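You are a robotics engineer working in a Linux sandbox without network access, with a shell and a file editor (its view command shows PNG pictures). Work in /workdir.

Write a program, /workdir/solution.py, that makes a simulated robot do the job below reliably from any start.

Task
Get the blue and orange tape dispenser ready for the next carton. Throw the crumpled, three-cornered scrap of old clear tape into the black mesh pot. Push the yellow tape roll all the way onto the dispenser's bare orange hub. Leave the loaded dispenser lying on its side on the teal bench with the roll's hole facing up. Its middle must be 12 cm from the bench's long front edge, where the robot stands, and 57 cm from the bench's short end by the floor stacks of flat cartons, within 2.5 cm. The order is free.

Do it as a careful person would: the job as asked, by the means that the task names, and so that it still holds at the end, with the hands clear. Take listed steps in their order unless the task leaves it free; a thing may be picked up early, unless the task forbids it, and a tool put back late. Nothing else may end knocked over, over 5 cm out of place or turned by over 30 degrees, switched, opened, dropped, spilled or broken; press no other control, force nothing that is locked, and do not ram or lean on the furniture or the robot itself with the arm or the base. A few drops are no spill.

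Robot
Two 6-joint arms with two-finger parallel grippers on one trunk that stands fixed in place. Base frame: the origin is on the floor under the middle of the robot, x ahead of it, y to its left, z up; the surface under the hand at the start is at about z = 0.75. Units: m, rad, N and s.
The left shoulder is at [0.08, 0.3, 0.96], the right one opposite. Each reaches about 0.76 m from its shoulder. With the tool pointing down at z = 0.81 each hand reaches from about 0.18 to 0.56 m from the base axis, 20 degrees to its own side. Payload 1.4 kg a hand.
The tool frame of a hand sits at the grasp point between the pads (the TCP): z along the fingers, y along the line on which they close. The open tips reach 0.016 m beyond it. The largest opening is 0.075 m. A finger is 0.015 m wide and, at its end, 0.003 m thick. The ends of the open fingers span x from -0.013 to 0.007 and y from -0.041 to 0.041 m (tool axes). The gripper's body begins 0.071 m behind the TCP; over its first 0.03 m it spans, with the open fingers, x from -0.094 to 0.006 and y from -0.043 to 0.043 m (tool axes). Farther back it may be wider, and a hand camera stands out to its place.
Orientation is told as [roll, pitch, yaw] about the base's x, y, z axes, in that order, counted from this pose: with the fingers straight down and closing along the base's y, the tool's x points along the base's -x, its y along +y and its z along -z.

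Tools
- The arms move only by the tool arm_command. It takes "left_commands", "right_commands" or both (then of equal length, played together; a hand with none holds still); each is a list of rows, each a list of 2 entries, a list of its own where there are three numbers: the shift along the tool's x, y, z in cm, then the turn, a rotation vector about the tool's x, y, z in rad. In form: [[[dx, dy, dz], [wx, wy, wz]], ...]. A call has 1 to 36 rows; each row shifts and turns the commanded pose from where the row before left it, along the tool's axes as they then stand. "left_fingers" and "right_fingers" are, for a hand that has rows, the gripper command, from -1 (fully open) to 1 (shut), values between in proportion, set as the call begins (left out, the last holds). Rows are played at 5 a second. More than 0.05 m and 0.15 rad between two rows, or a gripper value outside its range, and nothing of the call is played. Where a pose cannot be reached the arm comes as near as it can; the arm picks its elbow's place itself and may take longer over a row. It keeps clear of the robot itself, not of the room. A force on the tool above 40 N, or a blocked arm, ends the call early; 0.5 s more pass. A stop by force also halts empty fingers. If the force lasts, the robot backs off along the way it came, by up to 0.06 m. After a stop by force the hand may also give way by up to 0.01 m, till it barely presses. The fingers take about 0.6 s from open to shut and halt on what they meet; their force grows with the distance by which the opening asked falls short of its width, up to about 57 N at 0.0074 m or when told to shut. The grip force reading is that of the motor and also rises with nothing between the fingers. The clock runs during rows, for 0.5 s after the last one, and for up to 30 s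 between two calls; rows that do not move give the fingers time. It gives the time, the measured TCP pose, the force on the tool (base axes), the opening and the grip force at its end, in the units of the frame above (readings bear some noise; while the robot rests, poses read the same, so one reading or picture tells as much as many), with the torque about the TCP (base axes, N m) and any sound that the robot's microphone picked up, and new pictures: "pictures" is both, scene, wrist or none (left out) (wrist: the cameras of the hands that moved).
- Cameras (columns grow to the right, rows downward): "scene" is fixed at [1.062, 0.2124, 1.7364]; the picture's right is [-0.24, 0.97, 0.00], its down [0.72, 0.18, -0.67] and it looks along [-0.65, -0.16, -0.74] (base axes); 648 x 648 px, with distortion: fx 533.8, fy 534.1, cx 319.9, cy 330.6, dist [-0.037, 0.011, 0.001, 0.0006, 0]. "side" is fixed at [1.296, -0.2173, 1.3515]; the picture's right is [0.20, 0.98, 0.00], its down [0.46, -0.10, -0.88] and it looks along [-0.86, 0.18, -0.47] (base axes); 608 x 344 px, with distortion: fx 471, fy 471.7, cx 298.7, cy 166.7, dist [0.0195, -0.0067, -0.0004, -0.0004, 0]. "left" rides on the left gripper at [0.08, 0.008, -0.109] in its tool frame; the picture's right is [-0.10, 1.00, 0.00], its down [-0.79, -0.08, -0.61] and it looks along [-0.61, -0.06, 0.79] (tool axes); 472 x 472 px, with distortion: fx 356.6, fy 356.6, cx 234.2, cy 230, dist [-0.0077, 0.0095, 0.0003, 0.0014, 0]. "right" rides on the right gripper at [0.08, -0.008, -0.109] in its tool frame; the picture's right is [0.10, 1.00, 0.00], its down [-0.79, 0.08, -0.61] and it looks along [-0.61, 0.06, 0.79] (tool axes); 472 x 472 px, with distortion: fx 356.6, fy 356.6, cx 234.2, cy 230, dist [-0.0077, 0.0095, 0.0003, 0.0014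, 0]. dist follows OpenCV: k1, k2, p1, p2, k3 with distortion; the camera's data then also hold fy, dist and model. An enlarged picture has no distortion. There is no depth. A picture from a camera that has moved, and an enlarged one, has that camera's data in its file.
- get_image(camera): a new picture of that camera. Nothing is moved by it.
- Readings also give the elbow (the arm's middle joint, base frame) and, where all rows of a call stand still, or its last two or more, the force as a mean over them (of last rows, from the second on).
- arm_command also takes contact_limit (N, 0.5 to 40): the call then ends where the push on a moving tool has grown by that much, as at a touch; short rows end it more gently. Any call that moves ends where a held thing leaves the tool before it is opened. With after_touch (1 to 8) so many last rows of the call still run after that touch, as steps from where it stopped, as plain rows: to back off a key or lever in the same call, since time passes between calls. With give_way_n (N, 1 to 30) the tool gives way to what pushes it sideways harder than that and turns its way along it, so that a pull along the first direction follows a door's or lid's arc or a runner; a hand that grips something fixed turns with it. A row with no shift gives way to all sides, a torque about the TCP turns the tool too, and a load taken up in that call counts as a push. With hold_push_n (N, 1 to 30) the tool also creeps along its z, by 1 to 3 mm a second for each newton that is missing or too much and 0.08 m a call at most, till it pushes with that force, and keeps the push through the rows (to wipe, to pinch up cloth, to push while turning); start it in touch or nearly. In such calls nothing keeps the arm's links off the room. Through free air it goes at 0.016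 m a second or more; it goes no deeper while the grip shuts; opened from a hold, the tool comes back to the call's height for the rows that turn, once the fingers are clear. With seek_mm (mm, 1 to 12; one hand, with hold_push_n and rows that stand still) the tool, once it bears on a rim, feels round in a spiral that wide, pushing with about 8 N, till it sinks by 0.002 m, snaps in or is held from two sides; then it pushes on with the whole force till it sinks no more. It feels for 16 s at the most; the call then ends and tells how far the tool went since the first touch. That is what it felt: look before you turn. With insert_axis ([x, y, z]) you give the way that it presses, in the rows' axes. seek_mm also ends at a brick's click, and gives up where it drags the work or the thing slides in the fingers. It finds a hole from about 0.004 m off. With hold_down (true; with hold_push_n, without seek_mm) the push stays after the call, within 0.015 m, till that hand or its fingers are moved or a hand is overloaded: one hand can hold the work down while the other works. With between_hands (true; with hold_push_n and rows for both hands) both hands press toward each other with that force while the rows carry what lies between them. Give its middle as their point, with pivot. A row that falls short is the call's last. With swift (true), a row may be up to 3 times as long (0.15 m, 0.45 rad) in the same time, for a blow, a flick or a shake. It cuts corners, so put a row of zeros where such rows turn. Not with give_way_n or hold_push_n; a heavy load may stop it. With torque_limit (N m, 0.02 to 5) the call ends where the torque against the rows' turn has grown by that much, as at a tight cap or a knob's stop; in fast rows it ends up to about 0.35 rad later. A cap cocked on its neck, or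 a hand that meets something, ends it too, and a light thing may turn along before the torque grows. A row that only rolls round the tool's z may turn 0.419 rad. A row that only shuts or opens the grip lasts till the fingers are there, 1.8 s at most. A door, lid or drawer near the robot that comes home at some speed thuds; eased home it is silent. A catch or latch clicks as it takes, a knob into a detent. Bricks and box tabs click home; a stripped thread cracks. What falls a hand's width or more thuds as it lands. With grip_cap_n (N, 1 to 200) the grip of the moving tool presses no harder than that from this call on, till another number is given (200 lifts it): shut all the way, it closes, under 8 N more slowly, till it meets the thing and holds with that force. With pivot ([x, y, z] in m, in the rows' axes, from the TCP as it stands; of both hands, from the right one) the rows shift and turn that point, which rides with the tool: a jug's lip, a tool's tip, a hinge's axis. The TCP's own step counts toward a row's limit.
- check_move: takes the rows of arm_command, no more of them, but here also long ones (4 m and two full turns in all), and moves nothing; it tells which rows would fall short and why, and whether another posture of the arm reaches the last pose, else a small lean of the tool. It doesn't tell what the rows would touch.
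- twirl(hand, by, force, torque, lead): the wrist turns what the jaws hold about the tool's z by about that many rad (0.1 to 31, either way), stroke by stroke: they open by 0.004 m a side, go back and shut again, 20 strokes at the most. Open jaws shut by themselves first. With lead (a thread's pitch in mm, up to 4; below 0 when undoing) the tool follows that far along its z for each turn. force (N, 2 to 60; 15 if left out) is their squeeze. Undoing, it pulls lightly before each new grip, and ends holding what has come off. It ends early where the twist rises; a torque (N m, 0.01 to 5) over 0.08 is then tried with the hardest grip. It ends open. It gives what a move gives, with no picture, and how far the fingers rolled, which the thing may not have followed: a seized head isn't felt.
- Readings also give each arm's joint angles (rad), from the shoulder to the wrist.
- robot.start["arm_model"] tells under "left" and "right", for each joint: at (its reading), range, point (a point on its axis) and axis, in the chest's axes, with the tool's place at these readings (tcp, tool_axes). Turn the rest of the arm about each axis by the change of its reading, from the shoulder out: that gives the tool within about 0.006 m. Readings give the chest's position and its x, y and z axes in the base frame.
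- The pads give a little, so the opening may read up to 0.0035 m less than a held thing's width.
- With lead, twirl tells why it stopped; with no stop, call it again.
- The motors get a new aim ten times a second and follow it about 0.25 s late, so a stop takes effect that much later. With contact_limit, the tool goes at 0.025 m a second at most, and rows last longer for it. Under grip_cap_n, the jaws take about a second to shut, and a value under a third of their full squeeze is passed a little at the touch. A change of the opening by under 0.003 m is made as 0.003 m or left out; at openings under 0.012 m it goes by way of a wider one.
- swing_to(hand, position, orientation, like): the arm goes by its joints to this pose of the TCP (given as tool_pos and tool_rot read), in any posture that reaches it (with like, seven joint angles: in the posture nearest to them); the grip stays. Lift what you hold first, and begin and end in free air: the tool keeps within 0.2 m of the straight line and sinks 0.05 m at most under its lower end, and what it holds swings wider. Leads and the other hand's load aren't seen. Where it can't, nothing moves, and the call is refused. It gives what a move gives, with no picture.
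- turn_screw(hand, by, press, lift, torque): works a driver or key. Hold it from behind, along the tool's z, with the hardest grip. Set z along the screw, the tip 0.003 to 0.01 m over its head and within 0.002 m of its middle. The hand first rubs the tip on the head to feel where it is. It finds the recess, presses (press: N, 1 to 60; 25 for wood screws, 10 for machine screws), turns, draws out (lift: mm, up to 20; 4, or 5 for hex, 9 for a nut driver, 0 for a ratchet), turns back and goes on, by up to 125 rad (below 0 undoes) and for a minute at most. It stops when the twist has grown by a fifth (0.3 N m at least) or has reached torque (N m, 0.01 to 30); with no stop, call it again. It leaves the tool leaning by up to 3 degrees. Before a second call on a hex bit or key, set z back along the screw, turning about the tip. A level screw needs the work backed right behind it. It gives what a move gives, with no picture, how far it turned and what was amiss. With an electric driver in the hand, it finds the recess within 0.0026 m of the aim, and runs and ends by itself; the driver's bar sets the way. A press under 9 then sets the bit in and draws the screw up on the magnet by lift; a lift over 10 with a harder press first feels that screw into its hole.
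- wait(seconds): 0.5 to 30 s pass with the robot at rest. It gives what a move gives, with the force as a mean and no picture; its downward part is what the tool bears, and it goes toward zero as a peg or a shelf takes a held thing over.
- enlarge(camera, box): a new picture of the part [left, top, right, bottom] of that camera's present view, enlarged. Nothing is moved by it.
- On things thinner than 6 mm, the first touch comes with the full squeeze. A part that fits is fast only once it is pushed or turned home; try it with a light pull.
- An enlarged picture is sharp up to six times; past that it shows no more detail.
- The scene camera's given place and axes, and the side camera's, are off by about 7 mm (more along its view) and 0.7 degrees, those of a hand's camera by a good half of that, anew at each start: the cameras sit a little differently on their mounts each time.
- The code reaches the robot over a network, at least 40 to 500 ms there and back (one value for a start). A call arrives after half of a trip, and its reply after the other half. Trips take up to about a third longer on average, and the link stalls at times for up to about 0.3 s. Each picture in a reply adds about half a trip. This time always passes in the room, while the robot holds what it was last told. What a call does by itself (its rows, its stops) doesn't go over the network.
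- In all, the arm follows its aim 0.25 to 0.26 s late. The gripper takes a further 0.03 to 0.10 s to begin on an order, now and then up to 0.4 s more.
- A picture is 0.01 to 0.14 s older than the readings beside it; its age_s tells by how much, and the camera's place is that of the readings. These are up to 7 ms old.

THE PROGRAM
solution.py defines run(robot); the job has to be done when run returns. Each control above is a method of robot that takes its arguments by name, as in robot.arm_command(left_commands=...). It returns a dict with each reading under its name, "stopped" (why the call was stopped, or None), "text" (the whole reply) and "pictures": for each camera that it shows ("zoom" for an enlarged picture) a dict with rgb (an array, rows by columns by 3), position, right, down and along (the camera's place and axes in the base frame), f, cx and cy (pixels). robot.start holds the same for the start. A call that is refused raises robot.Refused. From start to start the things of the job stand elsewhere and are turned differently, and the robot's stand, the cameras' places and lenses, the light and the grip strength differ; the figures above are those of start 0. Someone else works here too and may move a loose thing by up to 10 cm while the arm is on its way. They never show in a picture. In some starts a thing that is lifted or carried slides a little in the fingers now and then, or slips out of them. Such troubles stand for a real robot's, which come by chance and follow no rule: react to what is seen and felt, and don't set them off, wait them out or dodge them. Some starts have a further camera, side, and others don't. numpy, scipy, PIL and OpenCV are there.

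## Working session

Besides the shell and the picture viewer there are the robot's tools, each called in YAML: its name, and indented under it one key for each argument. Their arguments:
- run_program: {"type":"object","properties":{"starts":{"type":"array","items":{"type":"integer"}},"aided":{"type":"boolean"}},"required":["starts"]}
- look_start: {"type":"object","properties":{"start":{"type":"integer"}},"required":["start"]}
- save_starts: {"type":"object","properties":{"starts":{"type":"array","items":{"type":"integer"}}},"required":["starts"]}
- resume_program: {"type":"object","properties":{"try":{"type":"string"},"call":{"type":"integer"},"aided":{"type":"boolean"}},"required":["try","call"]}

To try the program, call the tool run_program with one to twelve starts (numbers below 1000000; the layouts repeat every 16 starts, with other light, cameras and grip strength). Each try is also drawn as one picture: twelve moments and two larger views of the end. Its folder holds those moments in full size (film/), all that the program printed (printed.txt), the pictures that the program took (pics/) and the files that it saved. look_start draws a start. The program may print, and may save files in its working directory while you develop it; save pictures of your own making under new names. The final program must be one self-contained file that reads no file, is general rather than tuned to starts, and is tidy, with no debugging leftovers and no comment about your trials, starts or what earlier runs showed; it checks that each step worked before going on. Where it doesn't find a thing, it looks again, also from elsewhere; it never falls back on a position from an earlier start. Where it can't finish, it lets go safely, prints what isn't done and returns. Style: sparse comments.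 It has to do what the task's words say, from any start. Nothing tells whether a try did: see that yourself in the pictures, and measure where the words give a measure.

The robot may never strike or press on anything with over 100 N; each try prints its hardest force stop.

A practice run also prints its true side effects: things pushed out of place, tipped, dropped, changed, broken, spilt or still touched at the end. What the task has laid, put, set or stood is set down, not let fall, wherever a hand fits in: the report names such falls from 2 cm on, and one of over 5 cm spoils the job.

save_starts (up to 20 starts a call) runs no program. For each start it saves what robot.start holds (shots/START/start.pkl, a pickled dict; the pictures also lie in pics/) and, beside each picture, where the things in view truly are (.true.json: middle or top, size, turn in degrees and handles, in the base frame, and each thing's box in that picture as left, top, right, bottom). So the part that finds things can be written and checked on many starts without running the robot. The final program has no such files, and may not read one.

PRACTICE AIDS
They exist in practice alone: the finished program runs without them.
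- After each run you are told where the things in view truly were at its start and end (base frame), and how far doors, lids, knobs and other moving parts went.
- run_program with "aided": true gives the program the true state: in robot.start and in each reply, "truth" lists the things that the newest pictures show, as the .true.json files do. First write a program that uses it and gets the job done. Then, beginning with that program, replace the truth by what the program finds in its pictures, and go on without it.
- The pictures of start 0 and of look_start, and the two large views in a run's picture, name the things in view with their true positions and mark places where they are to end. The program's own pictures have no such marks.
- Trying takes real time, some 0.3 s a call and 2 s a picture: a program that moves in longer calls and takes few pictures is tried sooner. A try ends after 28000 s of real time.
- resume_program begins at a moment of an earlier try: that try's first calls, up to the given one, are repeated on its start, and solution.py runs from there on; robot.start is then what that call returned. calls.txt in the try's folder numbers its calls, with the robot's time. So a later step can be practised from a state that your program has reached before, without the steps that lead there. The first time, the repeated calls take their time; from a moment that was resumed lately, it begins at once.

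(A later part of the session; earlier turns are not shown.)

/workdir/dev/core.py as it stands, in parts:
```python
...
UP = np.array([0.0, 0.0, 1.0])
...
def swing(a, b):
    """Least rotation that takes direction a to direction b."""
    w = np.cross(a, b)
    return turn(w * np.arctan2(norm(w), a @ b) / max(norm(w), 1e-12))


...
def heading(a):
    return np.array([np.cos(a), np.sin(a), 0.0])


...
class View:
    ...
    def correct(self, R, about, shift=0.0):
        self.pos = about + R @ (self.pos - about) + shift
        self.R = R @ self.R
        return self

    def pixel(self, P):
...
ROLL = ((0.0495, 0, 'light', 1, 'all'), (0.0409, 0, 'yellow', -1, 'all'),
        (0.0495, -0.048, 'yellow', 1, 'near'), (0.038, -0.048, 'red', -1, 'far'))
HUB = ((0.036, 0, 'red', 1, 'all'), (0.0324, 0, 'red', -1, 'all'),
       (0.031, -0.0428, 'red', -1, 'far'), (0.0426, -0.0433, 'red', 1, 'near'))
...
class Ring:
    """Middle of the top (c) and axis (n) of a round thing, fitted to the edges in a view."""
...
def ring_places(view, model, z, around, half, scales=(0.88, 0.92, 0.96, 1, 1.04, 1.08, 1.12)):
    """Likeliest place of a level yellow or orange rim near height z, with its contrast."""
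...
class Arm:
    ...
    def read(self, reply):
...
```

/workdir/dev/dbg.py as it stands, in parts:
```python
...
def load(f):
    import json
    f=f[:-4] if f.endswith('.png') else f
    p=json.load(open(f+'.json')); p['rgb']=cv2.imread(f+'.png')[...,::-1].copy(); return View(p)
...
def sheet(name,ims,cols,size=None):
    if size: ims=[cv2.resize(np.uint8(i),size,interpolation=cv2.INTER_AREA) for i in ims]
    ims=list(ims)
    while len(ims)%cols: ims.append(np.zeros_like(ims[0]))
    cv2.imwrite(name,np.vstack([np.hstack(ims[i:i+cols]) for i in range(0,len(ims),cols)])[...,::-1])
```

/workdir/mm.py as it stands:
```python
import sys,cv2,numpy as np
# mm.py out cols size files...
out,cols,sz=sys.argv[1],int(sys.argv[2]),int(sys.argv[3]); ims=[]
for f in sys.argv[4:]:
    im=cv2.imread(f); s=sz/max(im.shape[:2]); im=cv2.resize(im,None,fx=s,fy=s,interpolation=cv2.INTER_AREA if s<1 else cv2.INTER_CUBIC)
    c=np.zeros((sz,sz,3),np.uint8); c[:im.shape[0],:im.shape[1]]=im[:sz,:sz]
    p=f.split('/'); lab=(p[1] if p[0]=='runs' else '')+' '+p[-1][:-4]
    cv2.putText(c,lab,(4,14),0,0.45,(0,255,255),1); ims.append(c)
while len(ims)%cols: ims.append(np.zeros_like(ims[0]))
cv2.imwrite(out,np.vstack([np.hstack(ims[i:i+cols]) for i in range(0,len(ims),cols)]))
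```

```bash
cd /workdir; R=runs/009_start2; cut -c1-230 $R/printed.txt | head -70;  ls $R/pics | grep png | tr '\n' ' '; python3 mm.py v/a.png 5 400 $(ls $R/pics/0{0,1,2}*{right,zoom}.png | sort | grep -v 000_ | head -20)
```

```text
   move right 5.2 [ 0.3245 -0.0246  0.8502] miss [-1.1  1.5  0.2] [-0.2 -0.2  0.3] dq [-7. -1.  3. -1. -5. -2.] lag [-4. 10. 10. -7. -1. -6.] f [3.2 2.2 0.8] op 0.075 
('crumpled tape scrap', [0.327, -0.034, 0.755], 10.0, 0, [0.75, 0.761])
   move right 6.5 [ 0.3241 -0.0254  0.7997] miss [-1.5  0.7 -0.3] [0.2 0.  0.1] dq [-3.  3. -6.  5.  2. -2.] lag [-6. 14.  1. -1. -2. -6.] f [2.1 3.3 0.8] op 0.06 
   move right 7.9 [ 0.3247 -0.0289  0.7693] miss [-0.9 -2.8 -2.7] [-0.3  0.1 -0. ] dq [  2.  -1. -11.   8.  -2.   1.] lag [-4. 12. -4.  3.  2. -4.] f [-3.  -2.2  3.6] op 0.06 
   move right 9.3 [ 0.3241 -0.0272  0.7689] miss [-1.5 -1.1  8.9] [-0.4  0.1 -0.2] dq [ -2.  19.   6. -32.  -3.  -6.] lag [  1.  31.  -1. -37.  -7.  -2.] f [-4.5 -4.7  6.2] op 0.0598 
   grip right 14.9 0 -> 0.023 10.5 [ 0.3271 -0.0242  0.7688] [-1.1 -1.6  5.3] None
('crumpled tape scrap', [0.335, -0.032, 0.755], 7.0, 0, [0.75, 0.761])
   move right 16.5 [ 0.3268 -0.0278  0.808 ] miss [ 1.2 -1.7 -2. ] [-0.4 -0.2 -0. ] dq [ 2. -4. -3.  5. -7.  2.] lag [ -1. -15. -10.  10. -11.  -2.] f [ 0.5  0.8 -2. ] op 0.0228 
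('crumpled tape scrap', [0.333, -0.033, 0.794], 7.0, 0, [0.788, 0.799])
   move right 21.3 [ 0.4673 -0.2319  0.9179] miss [ 1.3  0.1 -0.1] [-0.1 -0.1 -0.1] dq [-1. -5.  7. -1. -2. -1.] lag [-4.  6. -0. -7.  2.  3.] f [-3.2  0.   0.1] op 0.0228 
   move right 23.6 [ 0.5369 -0.2323  0.908 ] miss [ 0.9 -1.3  0. ] [-0.1 -0.1 -0.1] dq [ 3. -2.  1.  3. -1.  1.] lag [-0.  9.  8. -3.  3. -3.] f [0.7 0.4 2. ] op 0.0228 
('crumpled tape scrap', [0.545, -0.232, 0.896], -86.0, 58, [0.857, 0.934])
   move right 25.8 [ 0.5354 -0.231   0.8568] miss [-0.6  0.  -1.2] [0.1 0.1 0.2] dq [ 1. -2. -2.  2.  4.  1.] lag [ 4.  9.  5. -4.  1.  5.] f [-1.2  0.5  3. ] op 0.0228 
('crumpled tape scrap', [0.544, -0.231, 0.845], -86.0, 58, [0.806, 0.883])
   grip right 27.6 0.05 -> 0.0498 0.1 [ 0.5352 -0.2302  0.857 ] [ 1.4 -0.3  1. ] None
('crumpled tape scrap', [0.529, -0.235, 0.772], -56.0, 148, [0.744, 0.8]) ow: [0.1831, -0.2799, 1.2031]
right joints allow a turn about the tool's z of: [2.094, -2.094]
chest position: [-0.0002, 0.0001, 0.9598]
chest axes: [[1.0, 0.0, 0.0], [0.0, 1.0, 0.0], [0.0, 0.0, 1.0]]
   move right 30.8 [ 0.5059 -0.2324  0.9179] miss [-0.1 -0.4 -0.1] [-0.2 -0.1  0.1] dq [-1.  2. -3.  2. -4.  1.] lag [ -4.  13. -10.   8.  -8.   5.] f [-12.4  -1.3  -3.8] op 0.0498 
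   move right 33.4 [ 0.3015 -0.4011  0.9189] miss [ 1.5 -1.1 -1.1] [-0.5  0.  -0.1] dq [-3. -5.  1.  7. -9. -5.] lag [ -6. -16.   8.   7.  -5.  -9.] f [ 5.  -1.2  0.3] op 0.0498 
lean 0.45
   move left 36.0 [0.4932 0.0465 0.876 ] miss [ 0.2 -1.5  2. ] [-0.4 -0.  -0.1] dq [-0.  1.  7. -4.  5. -2.] lag [  3.  12.  -0. -10.   9.   2.] f [-1.8  1.8  0. ] op 0.075 
see 141 [ 0.5133 -0.0152  0.7917] rawtilt [0.2587 1.1852] 0.96 0.91
   move left 37.4 [0.5141 0.0195 0.8545] miss [0.8 0.7 2.8] [-0.1 -0.2 -0.2] dq [ 2.  6. -0. -1.  1.  5.] lag [ 5. 17. -7.  5. -3.  9.] f [-8.7  6.4 -1.7] op 0.0303 
see 137 [ 0.5135 -0.0155  0.7915] rawtilt [0.2764 1.2581] 0.93 0.93
   move left 38.8 [0.5139 0.0184 0.8212] miss [ 0.4 -0.1  1.7] [-0.1 -0.2 -0.3] dq [ 1.  5. -3.  3.  2.  5.] lag [ 4. 16.  4. -2. -2.  9.] f [-4.   2.2  2.9] op 0.0303 
see 124 [ 0.5133 -0.0154  0.7916] rawtilt [0.2571 1.3204] 0.94 0.83
   move left 40.5 [0.5127 0.0192 0.7874] miss [-0.6  0.6 -0.2] [0.2 0.1 0.1] dq [-0. -1.  2. -5. -2. -0.] lag [  3.  15.   9. -11.   2.   8.] f [ 0.  -0.9  2.5] op 0.0303 
   grip left 42.1 0 -> 0.006 52.2 [0.5128 0.0195 0.7855] [1.  0.2 1.8] None
see 62 [ 0.5194 -0.0138  0.793 ] rawtilt [-0.4174  2.8752] 0.75 0.64
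   move left 43.5 [0.5106 0.0226 0.792 ] miss [-2.2  3.1 -5.5] [0.7 0.8 0.2] dq [  2. -11.   2. -10.  -3.  -1.] lag [ -1. -33. -11. -14. -10.  -1.] f [ 0.3  0.  -4.2] op 0.006 
see 67 [ 0.5175 -0.0109  0.7993] rawtilt [0.5902 2.5164] 0.75 0.64
   move left 47.2 [0.3492 0.0634 0.7917] miss [-1.   2.  -0.3] [-0.1  0.1 -0. ] dq [  4.   6. -10.   5.   4.   3.] lag [  7. -13.  -9. -15.   7.  10.] f [ 3.3 -3.  -3.1] op 0.006 
see 57 [0.3557 0.0301 0.7997] rawtilt [-0.1117  3.4499] 0.78 0.66
('tape dispenser', [0.368, 0.011, 0.788], 119.0, 2, [0.756, 0.821])
   move left 48.6 [0.3461 0.0658 0.7843] miss [-3.1  2.4  0.2] [ 0.4  0.3 -0.1] dq [-2.  7. -8. -8. -2.  1.] lag [  4.  18.  -1. -19.   5.   9.] f [ 0.3 -0.6  3. ] op 0.006 
see 66 [0.3529 0.0326 0.7922] rawtilt [0.16   2.8836] 0.78 0.65
   grip left 50.3 0.03 -> 0.0299 0.1 [0.3475 0.0646 0.7847] [-0.8  0.4  3. ] None
   move left 51.9 [0.3475 0.0654 0.8336] miss [ 0.   0.8 -1.1] [ 0.1 -0.1 -0.1] dq [ 1. -0. -5.  6. -1.  3.] lag [  2. -11. -12.  12.  -4.  -1.] f [ 0.8  0.2 -2.6] op 0.0299 
see 128 [0.3551 0.0324 0.7918] rawtilt [0.8242 1.2462] 0.95 0.84
('tape dispenser', [0.367, 0.013, 0.78], 119.0, 0, [0.75, 0.809]) ('tape hub', [0.356, 0.037, 0.773], None, None, None)
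   move left 53.9 [0.4494 0.1948 0.8686] miss [-0.6  0.8  0.6] [0.2 0.1 0.2] dq [ 1.  1. -0. -3. -3. -3.] lag [-2. 12. -7.  2. -7. -7.] f [-8.9  1.3  0.3] op 0.0299 
see 136 [0.4491 0.1489 0.794 ] rawtilt [0.0268 2.5161] 0.93 0.95
   move left 55.3 [0.4476 0.193  0.8503] miss [-1.5  0.6 -3.7] [0.1 0.4 0. ] dq [ 0. -4. -9.  6. -0.  1.] lag [ -3. -15.  -2.   1.  -4.  -3.] f [ 5.3 -2.  -1.6] op 0.0399 
see 131 [0.4503 0.1497 0.7947] rawtilt [-0.4034  2.6349] 0.91 0.94
   move left 56.3 [0.4511 0.1932 0.826 ] miss [0.8 0.  3.3] [-0.1 -0.7 -0. ] dq [-0. 14. -8.  7. -2. -1.] lag [-3. 25. -1.  1. -6. -5.] f [ 0.  -0.9  2.6] op 0.0399 
see 131 [0.4505 0.1498 0.7939] rawtilt [-0.4662  2.6021] 0.87 0.89
   move left 58.0 [0.4484 0.194  0.7881] miss [-2.1  0.7 -3.8] [0.  0.3 0. ] dq [  1.  -4. -10.   8.   1.   0.] lag [-2. 18. -3.  2. -5. -4.] f [-0.1  0.   2.2] op 0.0399 
   grip left 59.6 0 -> 0.0141 52.0 [0.4488 0.1929 0.7883] [ 0.6 -0.7  4.1] None
see 106 [0.4601 0.1505 0.7946] rawtilt [-0.3694  3.2492] 0.62 0.71
   move left 61.6 [0.4476 0.1923 0.8545] miss [-1.2 -0.6 -1.8] [-0.2  0.4 -0.3] dq [-1. -3. -3.  1.  5.  5.] lag [  2. -21. -13.   8.   2.   4.] f [ 1.6 -0.3 -2.9] op 0.0122 
see 87 [0.4534 0.1493 0.8522] rawtilt [7.6022 6.2089] 0.66 0.67
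   move left 64.2 [0.3481 0.0753 0.865 ] miss [-0.6  0.2 -1. ] [-0.1  0.3 -0.1] dq [ 1. -2. -2.  1.  4.  4.] lag [  4. -19.   1.  -8.   3.   8.] f [ 4.5 -3.5 -1.7] op 0.0121 
roll bottom [-1.1879  0.3802 20.6193] [ 0.5341 -0.3016] 0.65 ('new tape roll', [0.357, 0.037, 0.839], -86.0, 1, [0.814, 0.863]) [0.356, 0.037, 0.773]
   move left 65.9 [0.3518 0.0899 0.8473] miss [-0.3  0.8 -1.2] [0.3 0.1 0.2] dq [ 0. -3. -1. -1. -3. -2.] lag [ -3. -20.   2. -11. -16.  -5.] f [ 3.2 -4.6 -0.5] op 0.0121 
roll bottom [ 1.2818  7.1287 11.0404] [2.8636 9.1735] 0.68 ('new tape roll', [0.359, 0.047, 0.828], -85.0, 9, [0.794, 0.861]) [0.356, 0.037, 0.773]
   move left 67.2 [0.3518 0.0902 0.8371] miss [-0.3  1.3  0.2] [-0.1 -0.2 -0.2] dq [ 2.  6. -7.  5.  1.  6.] lag [  0.  11.  -4.  -6. -15.   1.] f [-0.6  0.5  0.2] op 0.0121 
roll bottom [1.1576 6.6602 0.929 ] [2.5309 9.7223] 0.68 ('new tape roll', [0.359, 0.047, 0.818], -85.0, 10, [0.784, 0.852]) [0.356, 0.037, 0.773]
   move left 69.1 [0.3479 0.0798 0.8353] miss [-1.1  2.2 -2. ] [ 0.5  0.2 -0. ] dq [ 1. -3. -4. -1. -4.  2.] lag [  4.   8. -15.  -0.  -9.   8.] f [-0.1  1.9 -0.9] op 0.0121 
roll bottom [-2.6003 -2.9868 -1.3294] [2.6564 8.9308] 0.67 ('new tape roll', [0.356, 0.039, 0.816], -85.0, 9, [0.782, 0.849]) [0.355, 0.036, 0.773]
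   move left 71.4 [0.3471 0.0744 0.836 ] miss [-0.9  1.4 -0.5] [0.2 0.3 0. ] dq [ 2. -1. -1. -5.  1.  2.] lag [  6.   6. -16.  -3.  -1.   9.] f [-3.1  3.5 -0.3] op 0.0121 
roll bottom [-2.1205 -3.4962 -6.2152] [1.0252 2.745 ] 0.67 ('new tape roll', [0.356, 0.035, 0.812], -85.0, 3, [0.786, 0.839]) [0.355, 0.035, 0.773]
   move left 72.9 [0.3477 0.0737 0.8304] miss [-0.5 -0.8  1.2] [-0.1  0.1 -0. ] dq [-1.  2.  2. -4.  3. -1.] lag [  5.   8. -13.  -2.   3.   8.] f [-1.6  2.3  0.2] op 0.0121 
roll bottom [ -0.6059  -1.9216 -13.7762] [0.1436 0.0498] 0.66 ('new tape roll', [0.357, 0.035, 0.805], -86.0, 1, [0.78, 0.83]) [0.356, 0.035, 0.773]
   move left 74.6 [0.3471 0.0767 0.8092] miss [-1.1  1.1  0. ] [0.1 0.3 0. ] dq [ 1.  1. -2. -4.  1.  1.] lag [-2. 12.  5. -9.  5. -3.] f [-0.4 -0.5  2. ] op 0.0121 
roll bottom [ -1.7099   1.3813 -34.5539] [ 0.3007 -0.1666] 0.68 ('new tape roll', [0.355, 0.037, 0.785], -86.0, 1, [0.76, 0.809]) [0.356, 0.036, 0.773]
   push left 76.5 [0.3468 0.0765 0.8089] lag [-1. 34. 20. -5.  8.  0.] f [ 0.8 -1.1  6.7] 
roll bottom [ -2.5016   1.1406 -35.4763] [ 0.3124 -0.1987] 0.67 ('new tape roll', [0.355, 0.037, 0.784], -86.0, 1, [0.76, 0.809]) [0.356, 0.036, 0.773]
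   push left 78.5 [0.3473 0.0764 0.8095] lag [ 1.  2. -0.  1.  2. -0.] f [-0.2  0.5 -1.1] 
000_left.png 000_right.png 000_scene.png 000_side.png 001_right.png 001_scene.png 002_right.png 003_right.png 004_zoom.png 005_right.png 006_zoom.png 007_right.png 009_zoom.png 010_right.png 010_scene.png 011_zoom.png 012_right.png 012_scene.png 013_right.png 013_scene.png 014_zoom.png 015_right.png 015_scene.png 016_zoom.png 017_right.png 017_scene.png 018_zoom.png 019_right.png 019_scene.png 020_zoom.png 022_left.png 024_left.png 025_left.png 027_left.png 029_left.png 030_left.png 032_left.png 034_left.png 035_left.png 037_left.png 038_left.png 040_left.png 042_left.png 043_left.png 044_left.png 046_left.png 047_zoom.png 048_left.png 049_zoom.png 050_left.png 052_zoom.png 053_left.png 054_left.png 055_left.png 057_left.png 058_left.png 059_left.png 063_left.png 064_left.png 066_left.png 067_left.png 068_left.png 068_scene.png 069_zoom.png 070_zoom.png ls: cannot access 'runs/009_start2/pics/02*right.png': No such file or directory
```

View /workdir/v/a.png

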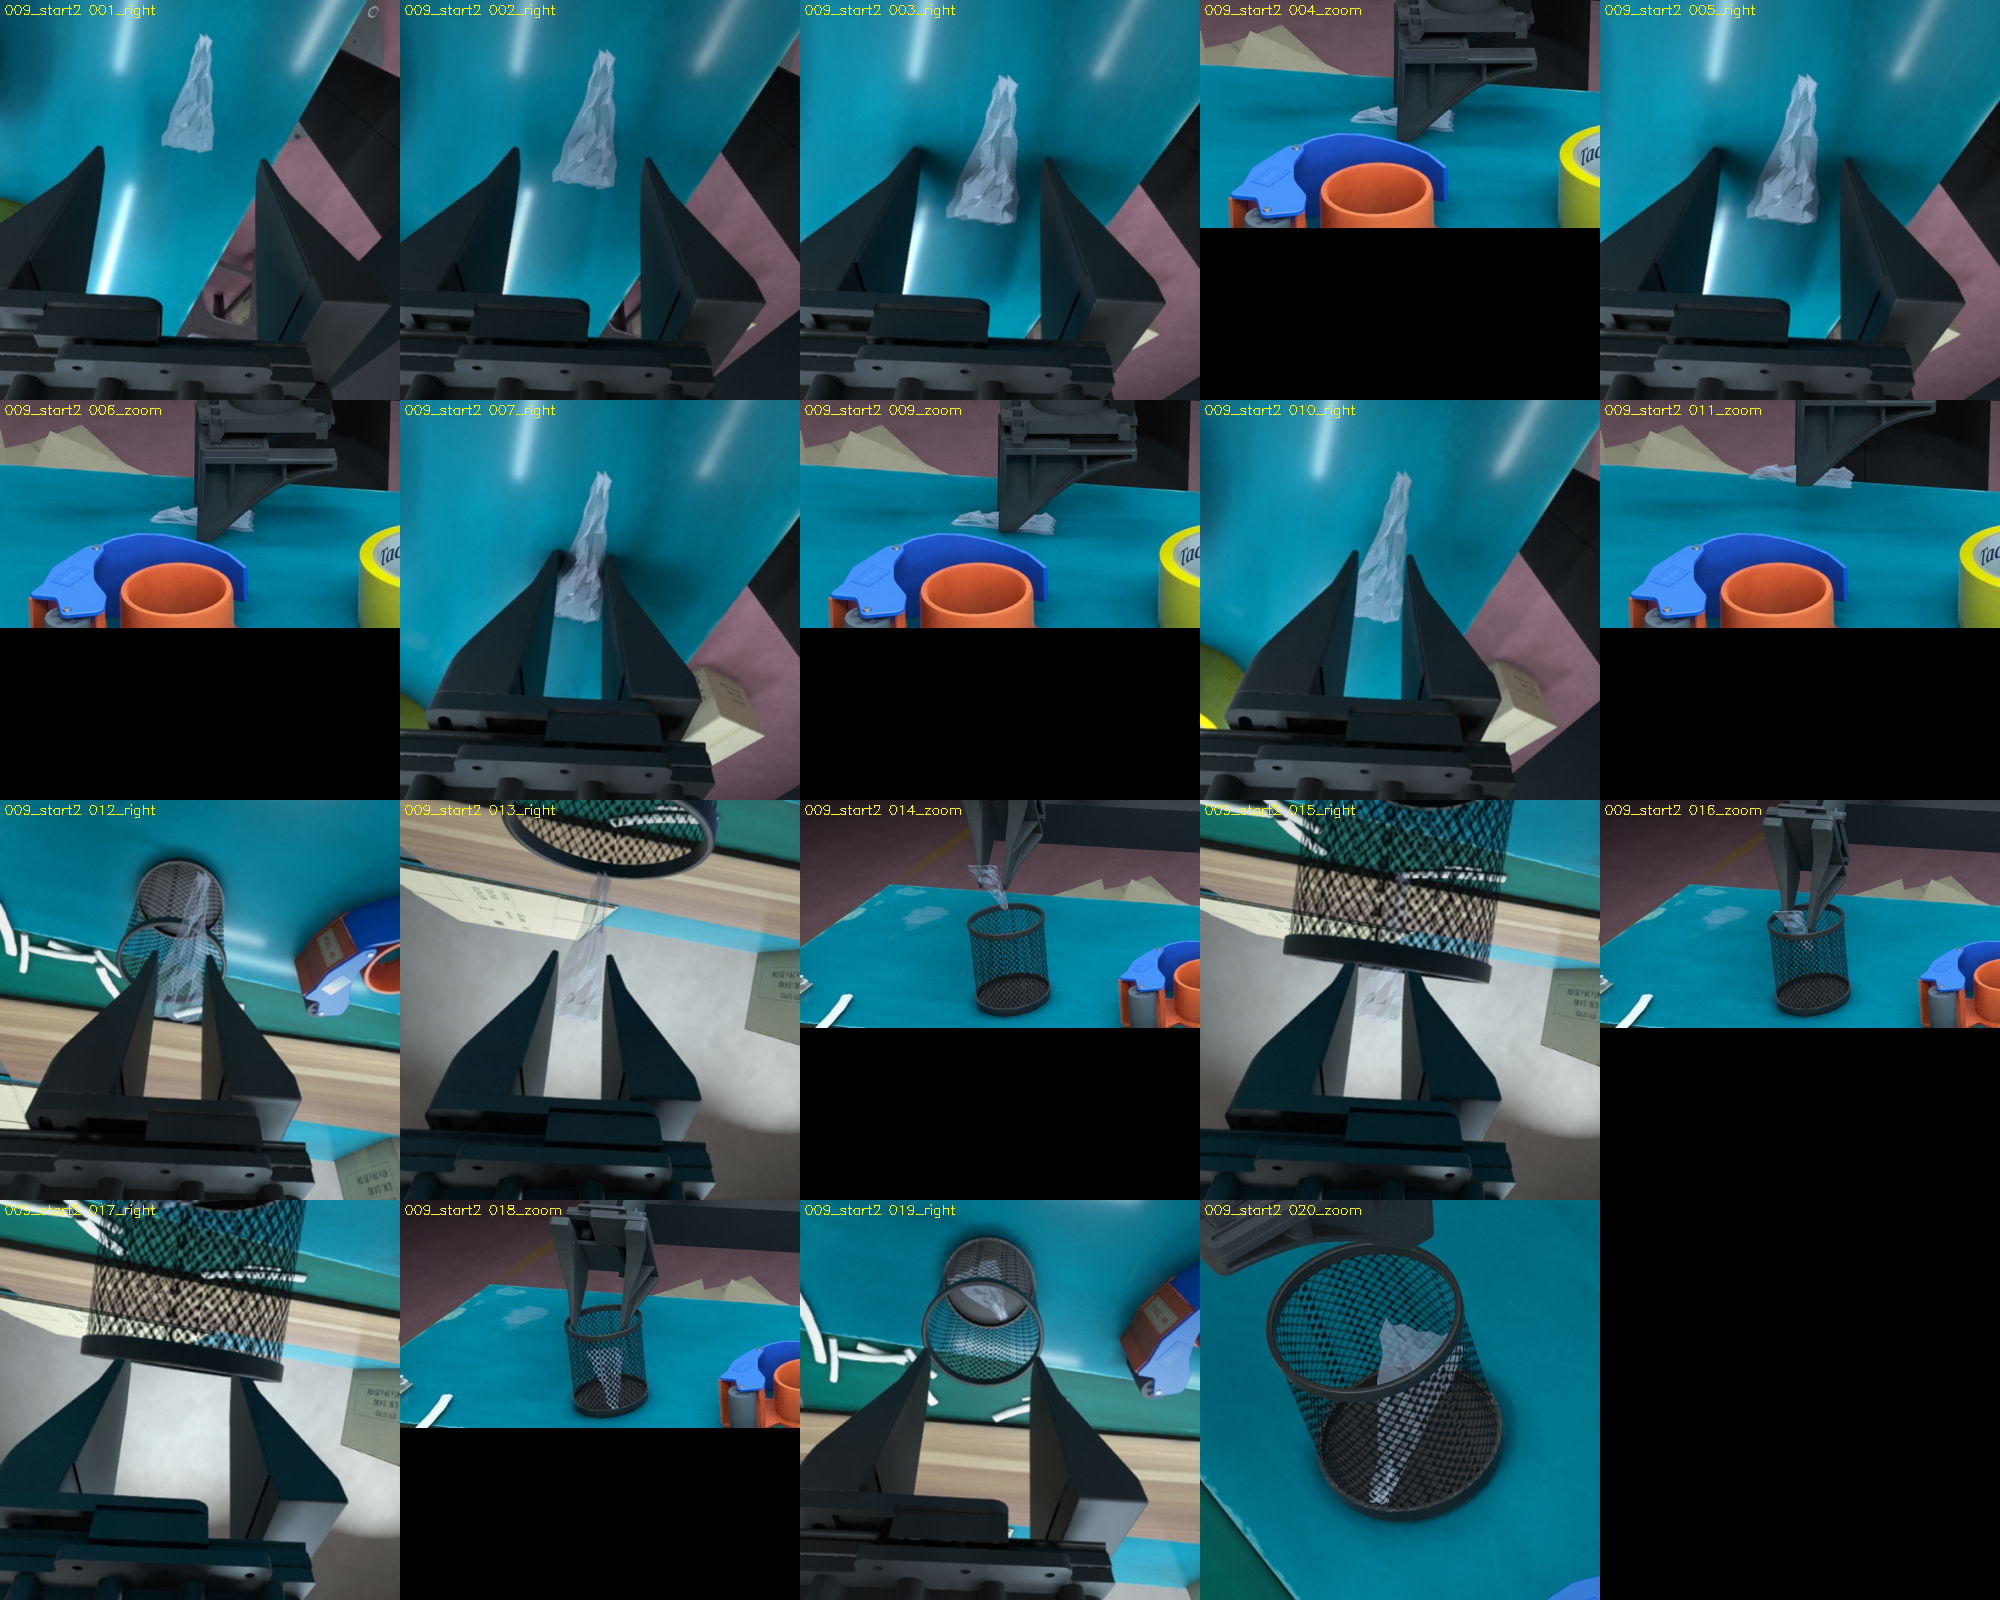

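```bash
cd /workdir; cat > a6.py <<'E'
exec(open('dev/core.py').read()); exec(open('dev/dbg.py').read())
def local(v,c,yaw,z,half=.1,res=.00025,grid=.01):
    g=np.arange(-half,half,res); X,Y=np.meshgrid(g,-g)
    P=np.r_[c[:2],z]+X[...,None]*heading(yaw)+Y[...,None]*heading(yaw+np.pi/2)
    uv=v.pixel(P).astype(np.float32); im=cv2.remap(v.rgb,uv[...,0],uv[...,1],cv2.INTER_CUBIC); o=im.copy()
    for k in np.arange(-half,half,grid):
        i=int(round((k+half)/res)); col=(255,0,0) if abs(k)<1e-6 else (255,255,255)
        cv2.line(o,(i,0),(i,9999),col,1); cv2.line(o,(0,i),(9999,i),col,1)
    return cv2.addWeighted(im,.65,o,.35,0)
ims=[]
v=load('runs/009_start2/pics/001_right'); ims.append(local(v,np.array([.3245,-.034]),np.radians(-80),.754,.05,.000125))
v=load('runs/002_start15/pics/002_zoom'); g=Ring(v,ROLL,[.396,.204,.8]); sh=np.array([.4,.2,.798])-g.c
v=load('runs/002_start15/pics/003_zoom').correct(np.eye(3),0,sh); ims.append(local(v,np.array([.339,-.092]),np.radians(6),.754,.05,.000125))
for f,z in(('050_left',.809),('053_left',.805)):
    v=load('runs/003_start15/pics/'+f); g=Ring(v,HUB,ring_places(v,HUB,.794,[.415,.056],.1)[1]); v.correct(swing(g.n,UP),g.c,np.array([.415,.056,.794])-g.c)
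    ims.append(local(v,np.array([.415,.056]),0,z))
sheet('v/a.png',ims,2)
E
python3 a6.py; python3 mm.py v/b.png 3 560 runs/009_start2/pics/0{68_left,69_zoom,70_zoom,59_left,19_right}.png shots/1/pics/000_right.png
```

```text
(no output)
```

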